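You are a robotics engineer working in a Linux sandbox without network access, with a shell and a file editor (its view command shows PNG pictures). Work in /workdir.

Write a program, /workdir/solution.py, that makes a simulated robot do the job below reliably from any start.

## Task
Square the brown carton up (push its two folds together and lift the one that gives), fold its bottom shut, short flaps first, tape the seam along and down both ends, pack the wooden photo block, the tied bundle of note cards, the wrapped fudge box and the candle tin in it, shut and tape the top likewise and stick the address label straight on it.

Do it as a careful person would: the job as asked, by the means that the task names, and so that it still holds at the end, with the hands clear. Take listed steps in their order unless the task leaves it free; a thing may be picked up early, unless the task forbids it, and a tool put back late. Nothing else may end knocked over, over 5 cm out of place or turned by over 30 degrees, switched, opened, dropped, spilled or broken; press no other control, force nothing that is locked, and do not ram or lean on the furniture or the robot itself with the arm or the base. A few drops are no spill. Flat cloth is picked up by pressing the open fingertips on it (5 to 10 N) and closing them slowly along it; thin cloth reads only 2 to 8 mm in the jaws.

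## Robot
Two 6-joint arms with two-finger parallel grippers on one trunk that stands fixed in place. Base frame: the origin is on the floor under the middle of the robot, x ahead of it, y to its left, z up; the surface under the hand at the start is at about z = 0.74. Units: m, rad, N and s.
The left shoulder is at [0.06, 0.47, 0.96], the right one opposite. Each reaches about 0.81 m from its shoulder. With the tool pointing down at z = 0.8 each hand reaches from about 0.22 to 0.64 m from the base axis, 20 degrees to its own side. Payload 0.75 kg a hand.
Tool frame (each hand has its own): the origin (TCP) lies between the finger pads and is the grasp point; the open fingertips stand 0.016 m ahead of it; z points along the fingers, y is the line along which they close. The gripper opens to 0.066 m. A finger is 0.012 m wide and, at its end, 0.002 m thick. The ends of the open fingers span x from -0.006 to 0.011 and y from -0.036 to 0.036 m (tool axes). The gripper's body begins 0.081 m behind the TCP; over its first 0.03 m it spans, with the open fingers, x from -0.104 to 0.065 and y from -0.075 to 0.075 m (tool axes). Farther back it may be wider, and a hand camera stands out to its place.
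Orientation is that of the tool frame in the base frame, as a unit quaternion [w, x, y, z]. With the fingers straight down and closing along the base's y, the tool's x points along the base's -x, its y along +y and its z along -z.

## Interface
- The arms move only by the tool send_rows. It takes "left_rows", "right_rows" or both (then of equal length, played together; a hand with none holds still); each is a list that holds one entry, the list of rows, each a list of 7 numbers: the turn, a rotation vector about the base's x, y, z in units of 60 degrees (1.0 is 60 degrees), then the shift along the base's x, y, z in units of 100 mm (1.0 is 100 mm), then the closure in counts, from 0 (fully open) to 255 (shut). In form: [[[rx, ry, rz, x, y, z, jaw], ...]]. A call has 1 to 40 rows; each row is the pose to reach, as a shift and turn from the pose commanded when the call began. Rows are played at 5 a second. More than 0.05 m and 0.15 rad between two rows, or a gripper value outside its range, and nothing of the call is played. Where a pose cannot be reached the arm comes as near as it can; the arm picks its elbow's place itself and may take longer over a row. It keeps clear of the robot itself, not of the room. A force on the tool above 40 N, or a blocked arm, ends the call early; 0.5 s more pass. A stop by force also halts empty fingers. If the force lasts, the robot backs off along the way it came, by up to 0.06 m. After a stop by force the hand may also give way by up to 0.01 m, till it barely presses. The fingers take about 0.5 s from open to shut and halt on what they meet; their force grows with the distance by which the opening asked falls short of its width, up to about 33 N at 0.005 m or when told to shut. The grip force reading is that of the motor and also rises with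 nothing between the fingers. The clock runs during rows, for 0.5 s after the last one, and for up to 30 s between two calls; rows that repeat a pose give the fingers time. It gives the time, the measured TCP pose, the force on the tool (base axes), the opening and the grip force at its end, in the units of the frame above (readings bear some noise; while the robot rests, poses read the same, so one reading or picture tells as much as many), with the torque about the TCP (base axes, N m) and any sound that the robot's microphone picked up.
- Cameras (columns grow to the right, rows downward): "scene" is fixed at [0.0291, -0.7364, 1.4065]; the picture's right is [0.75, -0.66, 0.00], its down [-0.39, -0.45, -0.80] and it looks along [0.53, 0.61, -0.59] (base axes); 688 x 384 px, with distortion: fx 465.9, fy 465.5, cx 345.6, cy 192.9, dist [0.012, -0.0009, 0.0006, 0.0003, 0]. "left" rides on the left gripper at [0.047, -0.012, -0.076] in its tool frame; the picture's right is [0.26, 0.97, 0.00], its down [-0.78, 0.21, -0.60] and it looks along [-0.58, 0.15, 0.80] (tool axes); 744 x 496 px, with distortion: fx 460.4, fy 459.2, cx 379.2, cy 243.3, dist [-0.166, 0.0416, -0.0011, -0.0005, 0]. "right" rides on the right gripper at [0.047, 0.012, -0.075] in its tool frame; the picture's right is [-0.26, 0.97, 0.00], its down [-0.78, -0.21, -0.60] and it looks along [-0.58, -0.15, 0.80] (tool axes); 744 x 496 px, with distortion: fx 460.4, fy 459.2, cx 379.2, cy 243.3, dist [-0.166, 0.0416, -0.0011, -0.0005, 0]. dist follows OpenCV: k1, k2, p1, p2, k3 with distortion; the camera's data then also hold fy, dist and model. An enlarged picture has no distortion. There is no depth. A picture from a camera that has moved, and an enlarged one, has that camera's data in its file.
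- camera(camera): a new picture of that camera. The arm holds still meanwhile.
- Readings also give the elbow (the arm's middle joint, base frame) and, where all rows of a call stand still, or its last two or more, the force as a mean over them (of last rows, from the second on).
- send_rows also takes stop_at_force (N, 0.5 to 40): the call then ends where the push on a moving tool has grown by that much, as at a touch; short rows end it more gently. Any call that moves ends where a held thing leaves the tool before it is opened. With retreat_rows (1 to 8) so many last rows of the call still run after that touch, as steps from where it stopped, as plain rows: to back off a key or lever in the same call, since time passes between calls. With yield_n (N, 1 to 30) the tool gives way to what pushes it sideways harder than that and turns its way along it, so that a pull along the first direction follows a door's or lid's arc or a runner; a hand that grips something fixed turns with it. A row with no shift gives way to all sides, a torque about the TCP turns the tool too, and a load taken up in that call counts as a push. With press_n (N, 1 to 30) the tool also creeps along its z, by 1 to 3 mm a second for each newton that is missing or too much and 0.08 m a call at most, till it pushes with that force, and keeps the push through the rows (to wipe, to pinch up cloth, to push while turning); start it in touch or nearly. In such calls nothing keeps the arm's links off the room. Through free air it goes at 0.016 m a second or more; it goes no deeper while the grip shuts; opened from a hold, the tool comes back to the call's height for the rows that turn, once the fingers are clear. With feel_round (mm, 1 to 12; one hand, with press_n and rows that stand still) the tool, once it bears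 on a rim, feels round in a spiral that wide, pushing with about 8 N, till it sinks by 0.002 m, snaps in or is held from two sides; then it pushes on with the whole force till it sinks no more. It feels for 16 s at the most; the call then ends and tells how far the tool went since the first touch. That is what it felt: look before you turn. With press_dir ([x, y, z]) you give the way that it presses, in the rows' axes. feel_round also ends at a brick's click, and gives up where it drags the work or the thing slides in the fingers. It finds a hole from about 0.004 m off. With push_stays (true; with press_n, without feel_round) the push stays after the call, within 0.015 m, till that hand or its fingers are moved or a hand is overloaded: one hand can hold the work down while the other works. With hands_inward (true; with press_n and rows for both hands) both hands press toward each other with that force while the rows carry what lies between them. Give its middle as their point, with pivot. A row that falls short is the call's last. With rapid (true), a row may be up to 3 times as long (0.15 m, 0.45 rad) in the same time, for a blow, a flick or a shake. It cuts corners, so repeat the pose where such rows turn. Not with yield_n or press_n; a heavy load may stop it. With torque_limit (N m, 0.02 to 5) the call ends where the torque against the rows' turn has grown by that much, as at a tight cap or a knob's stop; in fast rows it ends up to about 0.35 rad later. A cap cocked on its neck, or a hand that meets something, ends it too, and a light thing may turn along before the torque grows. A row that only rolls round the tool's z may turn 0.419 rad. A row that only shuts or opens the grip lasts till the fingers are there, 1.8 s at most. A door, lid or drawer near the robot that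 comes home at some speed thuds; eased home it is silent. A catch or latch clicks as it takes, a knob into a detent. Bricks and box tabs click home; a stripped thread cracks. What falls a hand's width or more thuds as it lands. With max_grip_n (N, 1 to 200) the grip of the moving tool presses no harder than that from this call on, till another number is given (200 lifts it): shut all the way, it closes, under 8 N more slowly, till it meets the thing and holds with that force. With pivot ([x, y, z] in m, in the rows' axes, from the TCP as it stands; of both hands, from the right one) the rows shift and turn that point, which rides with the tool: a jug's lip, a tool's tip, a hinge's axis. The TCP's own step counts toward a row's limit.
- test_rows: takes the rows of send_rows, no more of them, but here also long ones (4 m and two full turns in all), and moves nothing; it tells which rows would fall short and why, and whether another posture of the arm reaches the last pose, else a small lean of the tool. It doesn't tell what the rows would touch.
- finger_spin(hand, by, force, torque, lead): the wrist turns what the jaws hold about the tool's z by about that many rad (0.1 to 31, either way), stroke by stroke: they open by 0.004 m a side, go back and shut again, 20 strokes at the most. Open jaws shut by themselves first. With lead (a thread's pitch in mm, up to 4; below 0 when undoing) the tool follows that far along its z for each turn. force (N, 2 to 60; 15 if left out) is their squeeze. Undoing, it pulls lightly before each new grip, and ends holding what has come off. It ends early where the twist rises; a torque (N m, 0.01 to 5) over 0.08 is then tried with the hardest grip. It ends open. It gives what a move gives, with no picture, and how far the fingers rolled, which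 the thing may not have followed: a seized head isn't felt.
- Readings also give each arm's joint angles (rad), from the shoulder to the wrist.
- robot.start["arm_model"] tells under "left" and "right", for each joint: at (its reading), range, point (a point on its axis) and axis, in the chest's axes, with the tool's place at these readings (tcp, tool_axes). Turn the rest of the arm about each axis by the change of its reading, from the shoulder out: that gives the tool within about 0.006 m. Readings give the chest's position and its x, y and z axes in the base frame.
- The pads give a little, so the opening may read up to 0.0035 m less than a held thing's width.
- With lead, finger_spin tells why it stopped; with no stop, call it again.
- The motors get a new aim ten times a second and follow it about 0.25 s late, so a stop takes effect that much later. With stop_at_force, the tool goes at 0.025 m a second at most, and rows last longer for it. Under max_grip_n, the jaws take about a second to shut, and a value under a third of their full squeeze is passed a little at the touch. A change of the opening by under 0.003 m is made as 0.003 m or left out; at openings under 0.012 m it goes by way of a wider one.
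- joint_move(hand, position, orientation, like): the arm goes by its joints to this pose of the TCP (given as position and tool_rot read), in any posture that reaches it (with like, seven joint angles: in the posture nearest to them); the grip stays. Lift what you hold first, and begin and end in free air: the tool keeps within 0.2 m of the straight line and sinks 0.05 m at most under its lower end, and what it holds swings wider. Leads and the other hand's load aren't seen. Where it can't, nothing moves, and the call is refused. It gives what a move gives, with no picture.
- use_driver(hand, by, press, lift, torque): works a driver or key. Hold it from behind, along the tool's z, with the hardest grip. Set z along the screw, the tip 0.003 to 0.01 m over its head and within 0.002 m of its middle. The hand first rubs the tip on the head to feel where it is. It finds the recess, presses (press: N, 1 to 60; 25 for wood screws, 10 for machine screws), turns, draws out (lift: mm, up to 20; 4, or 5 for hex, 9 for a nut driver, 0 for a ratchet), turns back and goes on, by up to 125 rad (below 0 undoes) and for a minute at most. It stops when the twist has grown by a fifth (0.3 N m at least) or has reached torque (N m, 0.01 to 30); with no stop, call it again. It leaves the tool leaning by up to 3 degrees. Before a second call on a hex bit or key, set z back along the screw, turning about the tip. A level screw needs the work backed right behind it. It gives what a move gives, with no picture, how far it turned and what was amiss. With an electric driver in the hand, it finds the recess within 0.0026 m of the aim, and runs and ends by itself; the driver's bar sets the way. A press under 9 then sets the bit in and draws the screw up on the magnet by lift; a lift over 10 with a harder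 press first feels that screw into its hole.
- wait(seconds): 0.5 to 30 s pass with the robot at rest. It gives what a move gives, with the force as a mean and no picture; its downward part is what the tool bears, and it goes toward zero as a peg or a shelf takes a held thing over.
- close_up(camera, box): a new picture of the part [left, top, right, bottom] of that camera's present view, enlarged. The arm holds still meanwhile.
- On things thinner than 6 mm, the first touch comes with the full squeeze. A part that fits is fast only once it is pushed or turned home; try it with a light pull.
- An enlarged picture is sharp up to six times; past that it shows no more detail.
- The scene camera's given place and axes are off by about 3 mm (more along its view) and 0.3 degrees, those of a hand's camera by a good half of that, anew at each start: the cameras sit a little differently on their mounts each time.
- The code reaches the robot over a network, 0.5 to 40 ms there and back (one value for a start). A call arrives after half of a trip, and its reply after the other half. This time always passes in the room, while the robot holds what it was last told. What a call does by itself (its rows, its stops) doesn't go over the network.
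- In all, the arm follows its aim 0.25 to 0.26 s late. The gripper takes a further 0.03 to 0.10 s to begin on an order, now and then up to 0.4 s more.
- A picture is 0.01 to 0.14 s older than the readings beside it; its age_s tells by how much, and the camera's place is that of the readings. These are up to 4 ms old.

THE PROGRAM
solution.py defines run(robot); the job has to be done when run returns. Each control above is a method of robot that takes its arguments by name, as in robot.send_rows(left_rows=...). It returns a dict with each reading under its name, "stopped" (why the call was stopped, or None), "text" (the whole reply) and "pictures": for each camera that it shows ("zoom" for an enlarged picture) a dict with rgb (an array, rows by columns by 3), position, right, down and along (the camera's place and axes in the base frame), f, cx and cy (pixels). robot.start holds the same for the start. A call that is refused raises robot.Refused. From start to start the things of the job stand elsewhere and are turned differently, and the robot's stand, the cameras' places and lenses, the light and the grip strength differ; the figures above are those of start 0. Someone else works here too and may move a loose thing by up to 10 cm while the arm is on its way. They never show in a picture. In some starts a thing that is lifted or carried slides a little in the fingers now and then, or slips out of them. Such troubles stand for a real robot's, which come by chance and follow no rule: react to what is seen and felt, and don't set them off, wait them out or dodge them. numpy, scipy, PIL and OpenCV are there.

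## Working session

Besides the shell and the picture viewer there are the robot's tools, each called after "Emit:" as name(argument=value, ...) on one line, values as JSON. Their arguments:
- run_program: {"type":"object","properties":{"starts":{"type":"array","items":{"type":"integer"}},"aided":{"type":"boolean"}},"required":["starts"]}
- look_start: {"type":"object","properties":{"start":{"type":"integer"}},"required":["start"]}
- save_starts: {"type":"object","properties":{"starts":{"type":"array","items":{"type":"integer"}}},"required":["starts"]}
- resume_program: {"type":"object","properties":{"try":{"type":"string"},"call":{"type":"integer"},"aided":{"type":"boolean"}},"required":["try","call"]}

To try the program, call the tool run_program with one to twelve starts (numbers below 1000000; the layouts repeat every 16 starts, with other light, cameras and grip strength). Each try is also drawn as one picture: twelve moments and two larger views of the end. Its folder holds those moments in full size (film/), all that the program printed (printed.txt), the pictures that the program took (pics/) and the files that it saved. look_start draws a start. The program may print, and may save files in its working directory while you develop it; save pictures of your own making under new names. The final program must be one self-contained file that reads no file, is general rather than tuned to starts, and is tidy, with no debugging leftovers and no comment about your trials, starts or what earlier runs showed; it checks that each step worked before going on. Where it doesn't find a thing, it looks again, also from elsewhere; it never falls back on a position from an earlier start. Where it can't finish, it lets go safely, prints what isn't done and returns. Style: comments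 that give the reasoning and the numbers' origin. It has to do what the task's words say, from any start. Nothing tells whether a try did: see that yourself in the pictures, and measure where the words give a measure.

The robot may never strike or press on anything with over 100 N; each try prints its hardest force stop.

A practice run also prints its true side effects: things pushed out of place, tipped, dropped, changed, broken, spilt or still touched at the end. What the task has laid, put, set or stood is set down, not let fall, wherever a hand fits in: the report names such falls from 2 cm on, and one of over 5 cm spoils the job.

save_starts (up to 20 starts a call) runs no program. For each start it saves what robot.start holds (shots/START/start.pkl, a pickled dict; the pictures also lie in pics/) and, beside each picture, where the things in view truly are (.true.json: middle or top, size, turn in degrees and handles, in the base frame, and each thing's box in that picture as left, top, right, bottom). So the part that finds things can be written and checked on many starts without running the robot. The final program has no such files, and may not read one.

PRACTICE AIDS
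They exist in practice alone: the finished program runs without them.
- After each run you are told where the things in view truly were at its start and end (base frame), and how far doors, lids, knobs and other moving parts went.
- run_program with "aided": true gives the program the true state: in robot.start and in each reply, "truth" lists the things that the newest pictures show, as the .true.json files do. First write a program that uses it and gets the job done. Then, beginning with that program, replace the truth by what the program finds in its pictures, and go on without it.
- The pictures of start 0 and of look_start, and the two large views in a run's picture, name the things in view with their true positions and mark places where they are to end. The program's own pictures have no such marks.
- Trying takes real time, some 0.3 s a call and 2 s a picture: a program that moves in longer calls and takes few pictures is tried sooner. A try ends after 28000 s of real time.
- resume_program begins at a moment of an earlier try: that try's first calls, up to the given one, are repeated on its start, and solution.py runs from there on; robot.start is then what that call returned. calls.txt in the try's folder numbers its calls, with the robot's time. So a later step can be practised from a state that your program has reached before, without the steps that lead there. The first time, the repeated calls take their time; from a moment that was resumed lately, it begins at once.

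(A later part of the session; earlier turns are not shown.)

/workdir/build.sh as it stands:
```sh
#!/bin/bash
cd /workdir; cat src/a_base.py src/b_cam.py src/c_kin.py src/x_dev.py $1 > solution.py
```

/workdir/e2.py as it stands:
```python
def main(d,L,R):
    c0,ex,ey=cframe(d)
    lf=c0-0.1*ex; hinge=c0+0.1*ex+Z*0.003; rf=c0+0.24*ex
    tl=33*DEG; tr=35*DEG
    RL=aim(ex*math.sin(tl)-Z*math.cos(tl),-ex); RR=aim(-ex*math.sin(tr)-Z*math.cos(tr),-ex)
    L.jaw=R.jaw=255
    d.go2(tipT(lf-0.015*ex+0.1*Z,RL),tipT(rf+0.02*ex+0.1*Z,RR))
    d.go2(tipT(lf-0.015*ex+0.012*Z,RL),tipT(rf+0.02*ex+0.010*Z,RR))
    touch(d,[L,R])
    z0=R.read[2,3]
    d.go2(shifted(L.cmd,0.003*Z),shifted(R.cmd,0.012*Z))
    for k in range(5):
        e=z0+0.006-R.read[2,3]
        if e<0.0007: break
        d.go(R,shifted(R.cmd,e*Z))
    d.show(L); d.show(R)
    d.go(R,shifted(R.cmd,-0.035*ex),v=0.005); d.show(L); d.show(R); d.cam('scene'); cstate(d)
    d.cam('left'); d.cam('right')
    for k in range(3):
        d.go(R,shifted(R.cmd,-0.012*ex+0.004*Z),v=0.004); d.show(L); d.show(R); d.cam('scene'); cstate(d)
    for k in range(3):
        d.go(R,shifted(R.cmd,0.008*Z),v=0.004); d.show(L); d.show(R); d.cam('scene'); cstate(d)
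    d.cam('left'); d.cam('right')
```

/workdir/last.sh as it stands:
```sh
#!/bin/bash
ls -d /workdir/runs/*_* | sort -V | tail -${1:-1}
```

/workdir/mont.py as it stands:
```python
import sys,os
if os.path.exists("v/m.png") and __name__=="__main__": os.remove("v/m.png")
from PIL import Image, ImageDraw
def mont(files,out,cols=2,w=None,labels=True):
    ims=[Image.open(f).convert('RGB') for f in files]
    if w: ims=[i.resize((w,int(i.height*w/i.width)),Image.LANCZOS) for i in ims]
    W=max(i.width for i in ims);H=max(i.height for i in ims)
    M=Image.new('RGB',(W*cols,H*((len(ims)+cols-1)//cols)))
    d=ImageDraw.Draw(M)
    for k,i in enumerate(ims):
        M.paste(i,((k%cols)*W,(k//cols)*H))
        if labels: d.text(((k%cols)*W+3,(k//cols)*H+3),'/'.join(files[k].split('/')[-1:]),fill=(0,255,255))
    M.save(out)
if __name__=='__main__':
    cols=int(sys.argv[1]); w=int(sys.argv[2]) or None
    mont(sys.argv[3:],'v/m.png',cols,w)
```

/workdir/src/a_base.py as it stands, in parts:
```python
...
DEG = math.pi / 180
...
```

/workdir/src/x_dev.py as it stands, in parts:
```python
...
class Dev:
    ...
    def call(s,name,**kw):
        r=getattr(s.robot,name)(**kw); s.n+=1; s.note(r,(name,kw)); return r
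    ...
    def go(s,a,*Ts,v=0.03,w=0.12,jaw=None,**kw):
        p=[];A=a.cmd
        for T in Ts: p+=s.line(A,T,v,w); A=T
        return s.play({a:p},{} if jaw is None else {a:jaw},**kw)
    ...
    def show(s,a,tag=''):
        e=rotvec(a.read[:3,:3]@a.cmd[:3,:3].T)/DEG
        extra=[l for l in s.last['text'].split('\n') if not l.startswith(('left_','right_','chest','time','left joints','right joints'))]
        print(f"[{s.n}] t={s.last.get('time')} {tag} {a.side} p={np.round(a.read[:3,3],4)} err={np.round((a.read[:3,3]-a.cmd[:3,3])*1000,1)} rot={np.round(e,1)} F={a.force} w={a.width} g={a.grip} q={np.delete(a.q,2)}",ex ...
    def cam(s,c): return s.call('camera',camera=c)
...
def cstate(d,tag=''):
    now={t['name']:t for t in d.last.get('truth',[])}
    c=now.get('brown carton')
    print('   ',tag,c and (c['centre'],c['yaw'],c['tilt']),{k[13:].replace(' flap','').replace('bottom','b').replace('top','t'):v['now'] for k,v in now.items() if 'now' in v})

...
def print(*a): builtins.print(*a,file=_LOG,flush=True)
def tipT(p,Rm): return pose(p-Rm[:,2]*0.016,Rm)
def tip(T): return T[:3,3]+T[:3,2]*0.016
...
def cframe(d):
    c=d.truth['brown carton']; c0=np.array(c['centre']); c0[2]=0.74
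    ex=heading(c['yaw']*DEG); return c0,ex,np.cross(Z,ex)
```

```bash
cd /workdir; r=$(./last.sh); cut -c1-110 $r/out.txt;  python3 mont.py 3 480 $(ls $r/pics/*_left.png | tail -1) $(ls $r/pics/*_right.png | tail -1) $(ls $r/pics/*_scene.png | tail -1)
```

```text
  stopped: stopped in row 3 (right hand): the force on the tool passed its limit at 40 N (the readings are fro
touch left -0.5 [0.4463 0.0167 0.7531] [-1.8  0.2  1.6]
touch right 1.0 [ 0.4597 -0.3465  0.7836] [-1.6  0.7  6.5]
[7] t=7.6  left p=[0.4459 0.0259 0.7662] err=[ 1.3 -1.2  6.8] rot=[-0.2 -0.2  0.1] F=[-2.8  1.5  0. ] w=0.0 g=
[7] t=7.6  right p=[ 0.4563 -0.3568  0.8031] err=[-2.3 -0.2 -7. ] rot=[-0.1  0.7  0. ] F=[ 2.7  0.  -2.2] w=0.
[8] t=9.6  left p=[0.4461 0.0258 0.7664] err=[ 1.5 -1.3  7. ] rot=[-0.2 -0.2  0.1] F=[-2.2  0.8  0.5] w=0.0 g=
[8] t=9.6  right p=[ 0.4551 -0.3257  0.8029] err=[-3.5 -4.1 -7.2] rot=[-0.4  1.  -0. ] F=[ 0.9  0.1 -1.1] w=0.
     ([0.45, -0.099, 0.742], -90.0, 0) {'right wall': 2.0, 'left wall': 2.0, 'back wall': 178.0, 'right b': -0
[12] t=11.1  left p=[0.4462 0.0257 0.7665] err=[ 1.6 -1.4  7.1] rot=[-0.2 -0.2  0.1] F=[-1.1  0.9  0.3] w=0.0 
[12] t=11.1  right p=[ 0.4532 -0.3137  0.8051] err=[-5.4 -4.1 -9. ] rot=[-0.3  1.3 -0. ] F=[ 0.1 -0.7 -3.3] w=
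     ([0.45, -0.099, 0.742], -90.0, 0) {'right wall': 2.0, 'back wall': 178.0, 'left wall': 2.0, 'right b': -0
[14] t=12.5  left p=[0.4463 0.0256 0.7666] err=[ 1.7 -1.5  7.2] rot=[-0.2 -0.2  0.1] F=[-2.1  1.8  0.1] w=0.0 
[14] t=12.5  right p=[ 0.4526 -0.3022  0.8075] err=[ -6.   -4.6 -10.6] rot=[-0.4  1.5 -0.1] F=[-0.2 -0.2 -2.5]
     ([0.45, -0.099, 0.742], -90.0, 0) {'right wall': 2.0, 'back wall': 178.0, 'left wall': 2.0, 'right b': -0
[16] t=13.9  left p=[0.4464 0.0256 0.7667] err=[ 1.8 -1.5  7.3] rot=[-0.4 -0.2  0.1] F=[-1.5  0.2  0. ] w=0.0 
[16] t=13.9  right p=[ 0.4534 -0.2912  0.8112] err=[ -5.2  -5.6 -10.9] rot=[-0.4  1.5 -0.1] F=[ 1.  -0.1 -2.9]
     ([0.45, -0.099, 0.742], -90.0, 0) {'right wall': 2.0, 'back wall': 178.0, 'left wall': 2.0, 'right b': -0
[18] t=15.1  left p=[0.4464 0.0255 0.7668] err=[ 1.8 -1.6  7.4] rot=[-0.4 -0.3  0.1] F=[-1.7  0.3 -0.3] w=0.0 
[18] t=15.1  right p=[ 0.4547 -0.2907  0.819 ] err=[ -3.9  -5.1 -11.1] rot=[-0.2  1.5 -0.5] F=[-0.6 -0.6 -2.4]
     ([0.45, -0.099, 0.742], -90.0, 0) {'right wall': 2.0, 'back wall': 178.0, 'left wall': 2.0, 'right b': -0
[20] t=16.3  left p=[0.4465 0.0255 0.7668] err=[ 1.9 -1.6  7.4] rot=[-0.4 -0.3  0.1] F=[-0.9  1.   0.8] w=0.0 
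[20] t=16.3  right p=[ 0.4543 -0.29    0.8269] err=[ -4.3  -4.4 -11.2] rot=[-0.4  1.5 -0.4] F=[-0.8 -0.6 -3. ]
     ([0.45, -0.099, 0.742], -90.0, 0) {'right wall': 2.0, 'back wall': 178.0, 'left wall': 2.0, 'right b': -0
[22] t=17.5  left p=[0.4466 0.0255 0.7669] err=[ 2.  -1.6  7.5] rot=[-0.4 -0.3  0.1] F=[-2.2  0.5  0. ] w=0.0 
[22] t=17.5  right p=[ 0.4546 -0.2898  0.8347] err=[ -4.   -4.2 -11.4] rot=[-0.4  1.3 -0.4] F=[-0.2  0.  -3.2]
     ([0.45, -0.099, 0.742], -90.0, 0) {'right wall': 2.0, 'left wall': 2.0, 'back wall': 178.0, 'left b': 0.0
```

View /workdir/v/m.png

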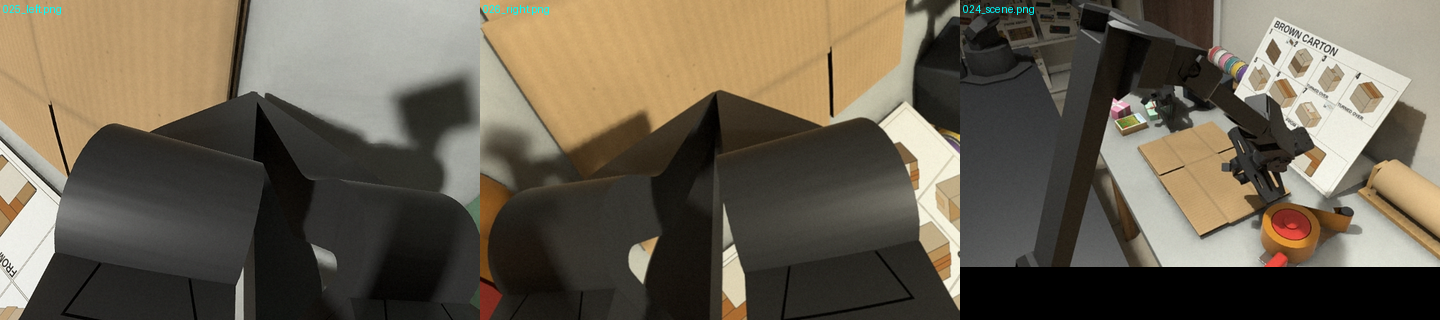

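Emit:
run_program(starts=[14], aided=true)

```text
start 14: the program ran to its end; ended at 20 s after 28 calls; force stops 0; side effects: gift cards is still touched; picture: runs/012_start14/film.png
truly, at the start (base frame, m): brown carton middle [0.456, -0.062, 0.742], turned -79.0 degrees; wooden photo block middle [0.321, 0.079, 0.752], turned 146.0 degrees; brown carton inside top [0.415, -0.07, 0.813], turned -79.0 degrees; tied bundle of note cards middle [0.445, 0.092, 0.75], turned -95.0 degrees; wrapped fudge box middle [0.304, 0.262, 0.757], turned 26.0 degrees; candle tin middle [0.409, 0.22, 0.757], turned -83.0 degrees; address label middle [0.572, 0.182, 0.815], turned -53.0 degrees; brown carton left bottom flap middle [0.372, -0.047, 0.748], turned to 0.0 degrees (shut 90.0, open 0.0); brown carton front bottom flap middle [0.374, -0.078, 0.742], turned to 0.0 degrees (shut 90.0, open 0.0); brown carton left wall middle [0.451, -0.033, 0.748], turned to 2.0 degrees (shut 90.0, open 0.0); brown carton back bottom flap middle [0.4, -0.215, 0.751], turned to 0.0 degrees (shut 90.0, open 0.0); brown carton back wall middle [0.482, -0.2, 0.751], turned to 178.0 degrees (shut 90.0, open 0.0); brown carton left top flap middle [0.529, -0.018, 0.748], turned to 0.0 degrees (shut 90.0, open 0.0); brown carton front top flap middle [0.539, -0.047, 0.742], turned to 0.0 degrees (shut 90.0, open 0.0); label feeder middle [0.593, 0.198, 0.777], turned -53.0 degrees; brown carton back top flap middle [0.565, -0.184, 0.751], turned to 0.0 degrees (shut 90.0, open 0.0)
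truly, at the end (base frame, m): brown carton middle [0.456, -0.062, 0.742], turned -79.0 degrees; wooden photo block middle [0.321, 0.079, 0.752], turned 146.0 degrees; brown carton inside top [0.415, -0.07, 0.813], turned -79.0 degrees; tied bundle of note cards middle [0.446, 0.091, 0.75], turned -95.0 degrees; wrapped fudge box middle [0.304, 0.262, 0.757], turned 26.0 degrees; candle tin middle [0.409, 0.22, 0.757], turned -83.0 degrees; address label middle [0.572, 0.182, 0.815], turned -53.0 degrees; brown carton back wall middle [0.482, -0.2, 0.751], turned to 178.0 degrees (shut 90.0, open 0.0); brown carton left wall middle [0.451, -0.033, 0.748], turned to 2.0 degrees (shut 90.0, open 0.0); brown carton right bottom flap middle [0.409, -0.244, 0.744], turned to -0.0 degrees (shut 90.0, open 0.0); brown carton back bottom flap middle [0.4, -0.215, 0.751], turned to 0.0 degrees (shut 90.0, open 0.0); brown carton left top flap middle [0.529, -0.018, 0.748], turned to 0.0 degrees (shut 90.0, open 0.0); brown carton back top flap middle [0.565, -0.184, 0.751], turned to 0.0 degrees (shut 90.0, open 0.0); brown carton left bottom flap middle [0.372, -0.047, 0.748], turned to 0.0 degrees (shut 90.0, open 0.0); brown carton front top flap middle [0.539, -0.047, 0.742], turned to 0.0 degrees (shut 90.0, open 0.0); brown carton front bottom flap middle [0.374, -0.078, 0.742], turned to 0.0 degrees (shut 90.0, open 0.0)
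truly, parts that move: brown carton left bottom flap turns from 90 (shut) to 0 (open) degrees: 0 at the start, 0 to 0 on the way, 0 at the end; brown carton front bottom flap turns from 90 (shut) to 0 (open) degrees: 0 at the start, 0 to 0 on the way, 0 at the end; brown carton left wall turns from 90 (shut) to 0 (open) degrees: 2 at the start, 2 to 2 on the way, 2 at the end; brown carton back bottom flap turns from 90 (shut) to 0 (open) degrees: 0 at the start, 0 to 0 on the way, 0 at the end; brown carton back wall turns from 90 (shut) to 0 (open) degrees: 178 at the start, 178 to 178 on the way, 178 at the end; brown carton left top flap turns from 90 (shut) to 0 (open) degrees: 0 at the start, 0 to 0 on the way, 0 at the end; brown carton front top flap turns from 90 (shut) to 0 (open) degrees: 0 at the start, 0 to 0 on the way, 0 at the end; brown carton back top flap turns from 90 (shut) to 0 (open) degrees: 0 at the start, 0 to 0 on the way, 0 at the end
```

```bash
cd /workdir; r=$(./last.sh); cut -c1-110 $r/out.txt;  python3 mont.py 3 480 $(ls $r/pics/*_left.png | tail -1) $(ls $r/pics/*_right.png | tail -1) $(ls $r/pics/*_scene.png | tail -1)
```

```text
touch left 0.3 [0.434  0.0528 0.7498] [-4.3  3.1  6.3]
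touch right 0.7 [ 0.5086 -0.3127  0.7625] [-0.8  2.2 13.9]
[10] t=9.7  left p=[0.4323 0.0611 0.7632] err=[-0.1  1.7  0.8] rot=[-0.  -0.   0.7] F=[-0.7  1.1  3.7] w=0.0 g
[10] t=9.7  right p=[ 0.502  -0.3255  0.7814] err=[-5.4  0.7 -5.7] rot=[ 1.2  1.4 -0.5] F=[ 4.3 -0.2 -3.2] w=0
[11] t=11.8  left p=[0.4324 0.0611 0.7632] err=[0.  1.7 0.8] rot=[-0.  -0.   0.7] F=[0.  0.6 3.2] w=0.0 g=21.4
[11] t=11.8  right p=[ 0.4962 -0.2947  0.7813] err=[-4.5 -2.8 -5.8] rot=[ 0.9  1.3 -0.4] F=[ 4.8  0.2 -3.4] w=
     ([0.456, -0.062, 0.742], -79.0, 0) {'left wall': 2.0, 'back wall': 178.0, 'left t': 0.0, 'left b': 0.0, '
[15] t=13.3  left p=[0.4324 0.0611 0.7632] err=[0.  1.7 0.8] rot=[-0.  -0.   0.7] F=[-0.2  0.1  3.5] w=0.0 g=2
[15] t=13.3  right p=[ 0.4934 -0.2809  0.7855] err=[-5.  -0.8 -5.6] rot=[ 0.8  1.3 -0.5] F=[ 3.5  0.4 -3. ] w=
     ([0.456, -0.062, 0.742], -79.0, 0) {'right wall': 2.0, 'back wall': 178.0, 'left wall': 2.0, 'right b': -
[17] t=14.6  left p=[0.4324 0.0611 0.7632] err=[0.  1.7 0.8] rot=[-0.  -0.   0.7] F=[-0.7  0.5  3.8] w=0.0 g=2
[17] t=14.6  right p=[ 0.4919 -0.2711  0.79  ] err=[-4.2 -2.8 -5.1] rot=[ 0.8  1.3 -0.5] F=[ 5.5  0.2 -3.1] w=
     ([0.456, -0.062, 0.742], -79.0, 0) {'right wall': 2.0, 'back wall': 178.0, 'left wall': 2.0, 'right b': -
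[19] t=16.0  left p=[0.4325 0.0611 0.7632] err=[0.1 1.7 0.8] rot=[-0.  -0.   0.7] F=[-0.3  0.3  2.5] w=0.0 g=2
[19] t=16.0  right p=[ 0.4885 -0.2592  0.7927] err=[-5.3 -2.7 -6.4] rot=[ 0.6  1.6 -0.5] F=[ 4.   0.3 -4. ] w=
     ([0.456, -0.062, 0.742], -79.0, 0) {'right wall': 2.0, 'back wall': 178.0, 'right b': -0.0, 'left wall': 
[21] t=17.2  left p=[0.4325 0.0611 0.7632] err=[0.1 1.7 0.8] rot=[-0.  -0.   0.7] F=[-0.1  1.   4. ] w=0.0 g=2
[21] t=17.2  right p=[ 0.4888 -0.2587  0.8002] err=[-5.  -2.2 -6.9] rot=[ 0.8  1.7 -0.8] F=[ 1.5  0.1 -2.2] w=
     ([0.456, -0.062, 0.742], -79.0, 0) {'right wall': 2.0, 'back wall': 178.0, 'left wall': 2.0, 'right b': -
[23] t=18.3  left p=[0.4325 0.0611 0.7632] err=[0.1 1.7 0.8] rot=[-0.  -0.   0.7] F=[-0.8  1.2  2.9] w=0.0 g=2
[23] t=18.3  right p=[ 0.4884 -0.2577  0.809 ] err=[-5.4 -1.2 -6.1] rot=[ 0.9  1.6 -0.8] F=[ 2.4  0.6 -3.9] w=
     ([0.456, -0.062, 0.742], -79.0, 0) {'right wall': 2.0, 'back wall': 178.0, 'left wall': 2.0, 'right b': -
[25] t=19.5  left p=[0.4325 0.0611 0.7632] err=[0.1 1.7 0.8] rot=[-0.  -0.1  0.8] F=[-0.6 -0.3  3. ] w=0.0 g=2
[25] t=19.5  right p=[ 0.4887 -0.2574  0.816 ] err=[-5.1 -0.9 -7.1] rot=[ 0.9  1.4 -0.7] F=[ 4.8  0.7 -2.7] w=
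     ([0.456, -0.062, 0.742], -79.0, 0) {'right wall': 2.0, 'back wall': 178.0, 'left wall': 2.0, 'right b': -
```

View /workdir/v/m.png

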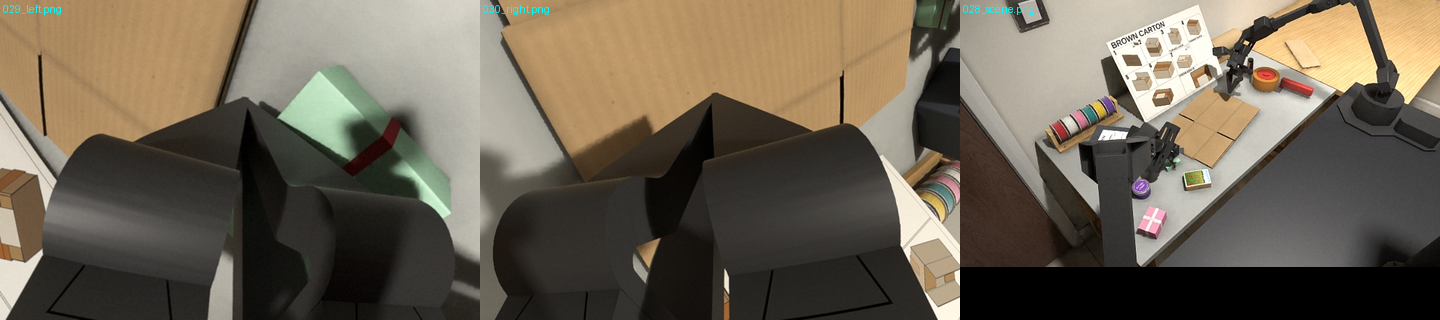

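```bash
cd /workdir; sed -i 's/rf+0.02\*ex/rf+0.03*ex/g; s/-0.035\*ex/-0.045*ex/' e2.py; ./build.sh e2.py
```

```text
(no output)
```

Emit:
run_program(starts=[3], aided=true)

```text
start 3: the program ran to its end; ended at 19 s after 28 calls; force stops 0; side effects: parcel is still touched; parcel back is still touched; picture: runs/013_start3/film.png
truly, at the start (base frame, m): brown carton middle [0.33, -0.244, 0.742], turned -85.0 degrees; wooden photo block middle [0.36, -0.028, 0.752], turned -15.0 degrees; brown carton inside top [0.288, -0.248, 0.813], turned -85.0 degrees; tied bundle of note cards middle [0.475, -0.039, 0.75], turned -48.0 degrees; wrapped fudge box middle [0.324, 0.067, 0.757], turned 96.0 degrees; candle tin middle [0.424, 0.082, 0.757], turned 16.0 degrees; address label middle [0.578, -0.054, 0.815], turned -99.0 degrees; brown carton back top flap middle [0.425, -0.377, 0.751], turned to 0.0 degrees (shut 90.0, open 0.0); brown carton back wall middle [0.342, -0.384, 0.751], turned to 178.0 degrees (shut 90.0, open 0.0); brown carton front top flap middle [0.413, -0.237, 0.742], turned to 0.0 degrees (shut 90.0, open 0.0); brown carton back bottom flap middle [0.258, -0.391, 0.751], turned to 0.0 degrees (shut 90.0, open 0.0); brown carton left top flap middle [0.407, -0.208, 0.748], turned to 0.0 degrees (shut 90.0, open 0.0); brown carton left wall middle [0.327, -0.214, 0.748], turned to 2.0 degrees (shut 90.0, open 0.0); carton leaflet middle [0.722, -0.365, 0.873], turned -91.0 degrees; brown carton front bottom flap middle [0.246, -0.251, 0.742], turned to 0.0 degrees (shut 90.0, open 0.0); brown carton left bottom flap middle [0.248, -0.221, 0.748], turned to 0.0 degrees (shut 90.0, open 0.0)
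truly, at the end (base frame, m): brown carton middle [0.335, -0.221, 0.742], turned -85.0 degrees; wooden photo block middle [0.36, -0.028, 0.752], turned -15.0 degrees; tied bundle of note cards middle [0.475, -0.039, 0.75], turned -48.0 degrees; wrapped fudge box middle [0.324, 0.067, 0.757], turned 96.0 degrees; candle tin middle [0.424, 0.082, 0.757], turned 16.0 degrees; address label middle [0.578, -0.054, 0.815], turned -99.0 degrees; brown carton left wall middle [0.332, -0.188, 0.766], turned to 16.8 degrees (shut 90.0, open 0.0); brown carton right wall middle [0.351, -0.388, 0.762], turned to 16.8 degrees (shut 90.0, open 0.0); brown carton left bottom flap middle [0.253, -0.195, 0.766], turned to 0.0 degrees (shut 90.0, open 0.0); brown carton back wall middle [0.348, -0.354, 0.786], turned to 163.2 degrees (shut 90.0, open 0.0); brown carton right bottom flap middle [0.271, -0.395, 0.762], turned to -0.0 degrees (shut 90.0, open 0.0); brown carton left top flap middle [0.412, -0.18, 0.766], turned to 0.0 degrees (shut 90.0, open 0.0); brown carton front bottom flap middle [0.252, -0.229, 0.742], turned to 0.0 degrees (shut 90.0, open 0.0); brown carton back bottom flap middle [0.264, -0.362, 0.786], turned to 0.0 degrees (shut 90.0, open 0.0); brown carton front top flap middle [0.419, -0.213, 0.742], turned to 0.0 degrees (shut 90.0, open 0.0); brown carton back top flap middle [0.431, -0.347, 0.786], turned to 0.0 degrees (shut 90.0, open 0.0)
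truly, parts that move: brown carton back top flap turns from 90 (shut) to 0 (open) degrees: 0 at the start, 0 to 0 on the way, 0 at the end; brown carton back wall turns from 90 (shut) to 0 (open) degrees: 178 at the start, 163.2 to 178 on the way, 163.2 at the end; brown carton front top flap turns from 90 (shut) to 0 (open) degrees: 0 at the start, 0 to 0 on the way, 0 at the end; brown carton back bottom flap turns from 90 (shut) to 0 (open) degrees: 0 at the start, 0 to 0 on the way, 0 at the end; brown carton left top flap turns from 90 (shut) to 0 (open) degrees: 0 at the start, 0 to 0 on the way, 0 at the end; brown carton left wall turns from 90 (shut) to 0 (open) degrees: 2 at the start, 2 to 16.8 on the way, 16.8 at the end; brown carton front bottom flap turns from 90 (shut) to 0 (open) degrees: 0 at the start, 0 to 0 on the way, 0 at the end; brown carton left bottom flap turns from 90 (shut) to 0 (open) degrees: 0 at the start, 0 to 0 on the way, 0 at the end
```

```bash
cd /workdir; r=$(./last.sh); cut -c1-110 $r/out.txt;  python3 mont.py 3 480 $(ls $r/pics/*_left.png | tail -1) $(ls $r/pics/*_right.png | tail -1) $(ls $r/pics/*_scene.png | tail -1)
```

```text
touch right 0.7 [ 0.3518 -0.5108  0.7426] [-2.6  0.5  8.8]
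touch left 0.1 [ 0.3148 -0.125   0.7417] [-2.9  6.   8.1]
[10] t=9.4  left p=[ 0.314  -0.1163  0.7552] err=[-5.2  4.5  4.8] rot=[-0.2  0.1  0.3] F=[-3.4  6.9  7.7] w=0.
[10] t=9.4  right p=[ 0.3519 -0.5197  0.7612] err=[-2.4  2.4 -0.7] rot=[ 0.9  0.3 -0.4] F=[ 2.8 -0.4 -3.6] w=0
[11] t=11.7  left p=[ 0.314  -0.1163  0.7552] err=[-5.2  4.5  4.8] rot=[-0.2  0.1  0.3] F=[-2.9  5.3  6.9] w=0
[11] t=11.7  right p=[ 0.3483 -0.4784  0.7632] err=[-2.1 -1.1  1.3] rot=[ 0.7  0.1 -0.4] F=[ 3.1 -1.8 -2.4] w=
     ([0.328, -0.228, 0.742], -85.0, 0) {'left wall': 2.0, 'left b': 0.0, 'back wall': 178.0, 'left t': 0.0, '
[15] t=13.1  left p=[ 0.3142 -0.1163  0.7552] err=[-5.   4.5  4.8] rot=[-0.2  0.   0.4] F=[-3.3  6.9  7.1] w=0
[15] t=13.1  right p=[ 0.3499 -0.4753  0.7673] err=[  0.5 -10.    1.4] rot=[-0.  -0.5 -1.5] F=[ 3.8 -9.   0.5]
     ([0.329, -0.225, 0.743], -85.0, 0) {'left wall': 2.0, 'right wall': 2.0, 'left b': 0.0, 'back wall': 178.
[17] t=14.5  left p=[ 0.3162 -0.1149  0.7551] err=[-3.   5.9  4.7] rot=[-0.   0.1  0.5] F=[-4.7  9.7 11.2] w=0
[17] t=14.5  right p=[ 0.3525 -0.4735  0.7711] err=[  4.2 -20.1   1.2] rot=[-0.9 -1.2 -2.7] F=[  4.4 -14.7  -2
     ([0.331, -0.224, 0.744], -85.0, 1) {'left wall': 2.0, 'right wall': 2.0, 'left b': 0.0, 'back wall': 178.
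[19] t=15.9  left p=[ 0.3204 -0.1125  0.7553] err=[1.2 8.3 4.9] rot=[0.2 0.1 0.7] F=[-3.1 12.  12.1] w=0.0 g=2
[19] t=15.9  right p=[ 0.3545 -0.4704  0.7766] err=[  7.2 -29.    2.7] rot=[-1.4 -1.9 -3.7] F=[  4.7 -19.6  -0
     ([0.335, -0.221, 0.742], -85.0, 0) {'left wall': 6.9, 'right wall': 6.9, 'left b': 0.0, 'back wall': 173.
[21] t=17.0  left p=[ 0.3209 -0.1122  0.7553] err=[1.7 8.6 4.9] rot=[0.2 0.2 0.8] F=[-3.4 12.8 11.3] w=0.0 g=2
[21] t=17.0  right p=[ 0.3563 -0.4686  0.7845] err=[  9.  -27.2   2.6] rot=[-1.5 -2.3 -4. ] F=[  3.8 -18.7  -1
     ([0.335, -0.221, 0.742], -85.0, 0) {'left wall': 10.1, 'right wall': 10.1, 'left b': 0.0, 'back wall': 16
[23] t=18.2  left p=[ 0.3208 -0.1122  0.755 ] err=[1.6 8.6 4.6] rot=[0.2 0.2 0.8] F=[-4.3 11.  10.7] w=0.0 g=2
[23] t=18.2  right p=[ 0.3557 -0.4668  0.7924] err=[  8.4 -25.4   2.5] rot=[-1.4 -2.1 -3.8] F=[  3.7 -16.2  -1
     ([0.335, -0.221, 0.742], -85.0, 0) {'left wall': 13.5, 'right wall': 13.5, 'left b': 0.0, 'back wall': 16
[25] t=19.4  left p=[ 0.3208 -0.1121  0.755 ] err=[1.6 8.7 4.6] rot=[0.2 0.2 0.8] F=[-3.6 10.7 11.1] w=0.0 g=2
[25] t=19.4  right p=[ 0.3554 -0.4648  0.8002] err=[  8.1 -23.4   2.3] rot=[-1.2 -2.  -3.6] F=[  4.6 -16.6  -1
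     ([0.335, -0.221, 0.742], -85.0, 0) {'left wall': 16.8, 'right wall': 16.8, 'left b': 0.0, 'back wall': 16
```

View /workdir/v/m.png

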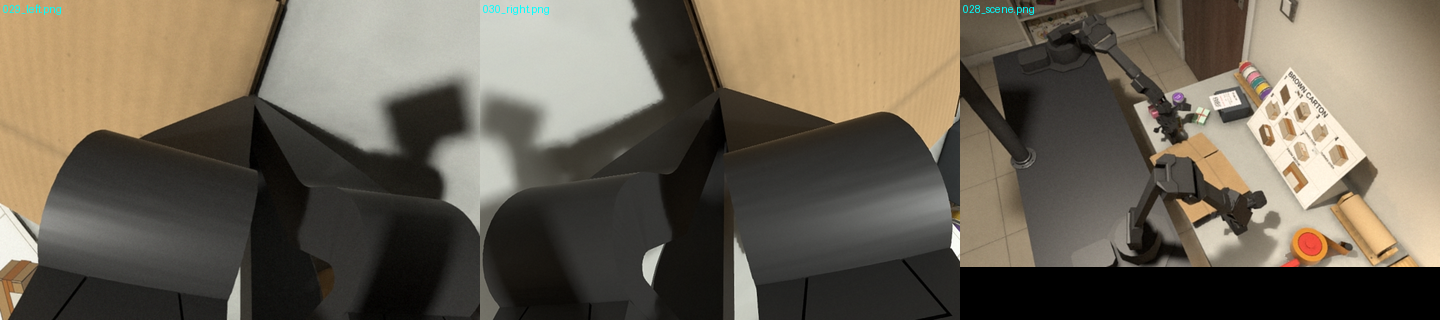

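```bash
cd /workdir; cat > e2.py <<'E'
RESUME=('013_start3',26)
def main(d,L,R):
    c0,ex,ey=cframe(d)
    hinge=c0+0.1*ex+Z*0.003; RR=R.cmd[:3,:3]
    p=tip(R.read)-hinge; print(p@ex,p@Z,p@ey); off=(tip(R.cmd)-hinge)@ey
    def at(a,rad): return tipT(hinge+off*ey+rad*(ex*math.cos(a*DEG)+Z*math.sin(a*DEG)),RR)
    for a1,back in [(50,20),(90,20),(105,25),(120,30),(135,30)]:
        a0=math.degrees(math.atan2((tip(R.cmd)-hinge)@Z,(tip(R.cmd)-hinge)@ex))
        d.go(R,*[at(a,0.128) for a in np.arange(a0+4,a1+2,4)]); d.show(R); d.cam('scene'); cstate(d,a1)
        if a1==50: continue
        d.go(R,*[at(a,0.128) for a in np.arange(a1-4,a1-back-2,-4)]); d.cam('scene'); cstate(d,-back)
    d.call('wait',seconds=10); d.cam('scene'); cstate(d)
E
./build.sh e2.py
```

```text
(no output)
```

Emit:
resume_program(try="013_start3", call=26, aided=true)

```text
start 3: the program ran to its end; ended at 44 s after 20 calls; force stops 6, the hardest at 58 N; side effects: parcel right is still touched; parcel back is still touched; parcel left is still touched; picture: runs/014_start3/film.png
truly, at the start (base frame, m): brown carton middle [0.33, -0.244, 0.742], turned -85.0 degrees; wooden photo block middle [0.36, -0.028, 0.752], turned -15.0 degrees; brown carton inside top [0.288, -0.248, 0.813], turned -85.0 degrees; tied bundle of note cards middle [0.475, -0.039, 0.75], turned -48.0 degrees; wrapped fudge box middle [0.324, 0.067, 0.757], turned 96.0 degrees; candle tin middle [0.424, 0.082, 0.757], turned 16.0 degrees; address label middle [0.578, -0.054, 0.815], turned -99.0 degrees; brown carton back top flap middle [0.425, -0.377, 0.751], turned to 0.0 degrees (shut 90.0, open 0.0); brown carton back wall middle [0.342, -0.384, 0.751], turned to 178.0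 degrees (shut 90.0, open 0.0); brown carton front top flap middle [0.413, -0.237, 0.742], turned to 0.0 degrees (shut 90.0, open 0.0); brown carton back bottom flap middle [0.258, -0.391, 0.751], turned to 0.0 degrees (shut 90.0, open 0.0); brown carton left top flap middle [0.407, -0.208, 0.748], turned to 0.0 degrees (shut 90.0, open 0.0); brown carton left wall middle [0.327, -0.214, 0.748], turned to 2.0 degrees (shut 90.0, open 0.0); carton leaflet middle [0.722, -0.365, 0.873], turned -91.0 degrees; brown carton front bottom flap middle [0.246, -0.251, 0.742], turned to 0.0 degrees (shut 90.0, open 0.0); brown carton left bottom flap middle [0.248, -0.221, 0.748], turned to 0.0 degrees (shut 90.0, open 0.0)
truly, at the end (base frame, m): brown carton middle [0.365, -0.205, 0.742], turned -87.0 degrees; wooden photo block middle [0.364, -0.023, 0.752], turned -12.0 degrees; brown carton inside top [0.323, -0.208, 0.813], turned -87.0 degrees; tied bundle of note cards middle [0.475, -0.039, 0.75], turned -48.0 degrees; wrapped fudge box middle [0.324, 0.067, 0.757], turned 96.0 degrees; candle tin middle [0.424, 0.082, 0.757], turned 16.0 degrees; address label middle [0.578, -0.054, 0.815], turned -99.0 degrees; brown carton left wall middle [0.36, -0.114, 0.813], turned to 81.5 degrees (shut 90.0, open 0.0); brown carton right wall middle [0.372, -0.317, 0.813], turned to 81.5 degrees (shut 90.0, open 0.0); brown carton left bottom flap middle [0.28, -0.119, 0.813], turned to 0.0 degrees (shut 90.0, open 0.0); brown carton left top flap middle [0.44, -0.109, 0.813], turned to 0.0 degrees (shut 90.0, open 0.0); brown carton back wall middle [0.367, -0.226, 0.884], turned to 98.5 degrees (shut 90.0, open 0.0); brown carton right bottom flap middle [0.292, -0.322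, 0.812], turned to -0.0 degrees (shut 90.0, open 0.0); brown carton right top flap middle [0.452, -0.313, 0.812], turned to -0.0 degrees (shut 90.0, open 0.0); brown carton front bottom flap middle [0.282, -0.21, 0.742], turned to 0.5 degrees (shut 90.0, open 0.0); brown carton back bottom flap middle [0.283, -0.231, 0.884], turned to 0.0 degrees (shut 90.0, open 0.0)
truly, parts that move: brown carton back top flap turns from 90 (shut) to 0 (open) degrees: 0 at the start, 0 to 0 on the way, 0 at the end; brown carton back wall turns from 90 (shut) to 0 (open) degrees: 178 at the start, 96.3 to 178 on the way, 98.5 at the end; brown carton front top flap turns from 90 (shut) to 0 (open) degrees: 0 at the start, 0 to 0.4 on the way, 0.4 at the end; brown carton back bottom flap turns from 90 (shut) to 0 (open) degrees: 0 at the start, 0 to 0 on the way, 0 at the end; brown carton left top flap turns from 90 (shut) to 0 (open) degrees: 0 at the start, 0 to 0 on the way, 0 at the end; brown carton left wall turns from 90 (shut) to 0 (open) degrees: 2 at the start, 2 to 83.7 on the way, 81.5 at the end; brown carton front bottom flap turns from 90 (shut) to 0 (open) degrees: 0 at the start, 0 to 0.5 on the way, 0.5 at the end; brown carton left bottom flap turns from 90 (shut) to 0 (open) degrees: 0 at the start, 0 to 0 on the way, 0 at the end
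```

```bash
cd /workdir; r=$(./last.sh); cut -c1-130 $r/out.txt;  python3 mont.py 3 480 $(ls $r/pics/*_scene.png | tail -9 | sed -n '1p;3p;5p;7p;8p;9p')
```

```text
0.1358182289514382 0.04389477859457691 5.695173534393069e-05
[27] t=21.3  right p=[ 0.3516 -0.4303  0.8572] err=[  6.7 -15.5   5.1] rot=[-0.5 -1.5 -2.7] F=[  3.1 -11.9   4.9] w=0.0 g=25.8 q=[
    50 ([0.335, -0.222, 0.742], -85.0, 0) {'left wall': 45.1, 'left b': 0.0, 'back wall': 134.9, 'left t': 0.0, 'right b': -0.0, '
[29] t=24.0  right p=[ 0.3475 -0.3521  0.8977] err=[  9.7 -18.5  13.6] rot=[ 0.4 -1.7 -2.9] F=[ -6.7 -20.8  26.7] w=0.0 g=25.9 q=[
    90 ([0.336, -0.223, 0.743], -84.0, 1) {'left wall': 83.1, 'right wall': 83.1, 'left b': 0.0, 'left t': 0.0, 'back wall': 96.9,
    -20 ([0.337, -0.223, 0.742], -84.0, 0) {'left wall': 71.6, 'right wall': 71.6, 'left b': 0.0, 'left t': 0.0, 'back wall': 108.
  stopped: stopped in row 7 (right hand): the force on the tool passed its limit at 47 N (the readings are from after the stop); t
[33] t=27.5  right p=[ 0.3483 -0.3512  0.8989] err=[0. 0. 0.] rot=[0. 0. 0.] F=[-1.6 -1.7  1.7] w=0.0 g=26.1 q=[ 0.014  0.003  2.2
    105 ([0.338, -0.223, 0.742], -84.0, 0) {'left wall': 82.9, 'right wall': 82.9, 'left b': 0.0, 'left t': 0.0, 'back wall': 97.1
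  stopped: stopped in row 3 (right hand): the force on the tool passed its limit at 55 N (the readings are from after the stop); t
    -25 ([0.343, -0.222, 0.742], -85.0, 0) {'left wall': 83.3, 'right wall': 83.3, 'left b': 0.0, 'left t': 0.0, 'back wall': 96.7
  stopped: stopped in row 5 (right hand): the force on the tool passed its limit at 53 N (the readings are from after the stop); t
[37] t=30.0  right p=[ 0.3527 -0.3463  0.8987] err=[0. 0. 0.] rot=[0. 0. 0.] F=[-1.2 -0.9  1. ] w=0.0 g=25.0 q=[ 0.031  0.009  2.2
    120 ([0.346, -0.218, 0.742], -86.0, 0) {'left wall': 82.5, 'right wall': 82.5, 'left b': 0.0, 'left t': 0.0, 'back wall': 97.5
  stopped: stopped in row 3 (right hand): the force on the tool passed its limit at 46 N (the readings are from after the stop); t
    -30 ([0.352, -0.216, 0.742], -86.0, 0) {'left wall': 83.4, 'right wall': 83.4, 'left b': 0.0, 'left t': 0.0, 'back wall': 96.6
  stopped: stopped in row 5 (right hand): the force on the tool passed its limit at 50 N (the readings are from after the stop); t
[41] t=32.7  right p=[ 0.3577 -0.3411  0.8991] err=[0. 0. 0.] rot=[0. 0. 0.] F=[-0.6 -1.3  3.9] w=0.0 g=26.3 q=[ 0.045  0.014  2.2
    135 ([0.353, -0.216, 0.742], -87.0, 0) {'left wall': 83.7, 'right wall': 83.7, 'left b': 0.0, 'left t': 0.0, 'back wall': 96.3
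  stopped: stopped in row 4 (right hand): the force on the tool passed its limit at 58 N (the readings are from after the stop); t
    -30 ([0.366, -0.205, 0.742], -87.0, 0) {'left wall': 81.5, 'right wall': 81.5, 'left b': 0.0, 'left t': 0.0, 'back wall': 98.5
     ([0.365, -0.205, 0.742], -87.0, 0) {'left wall': 81.5, 'right wall': 81.5, 'left b': 0.0, 'left t': 0.0, 'back wall': 98.5, '
```

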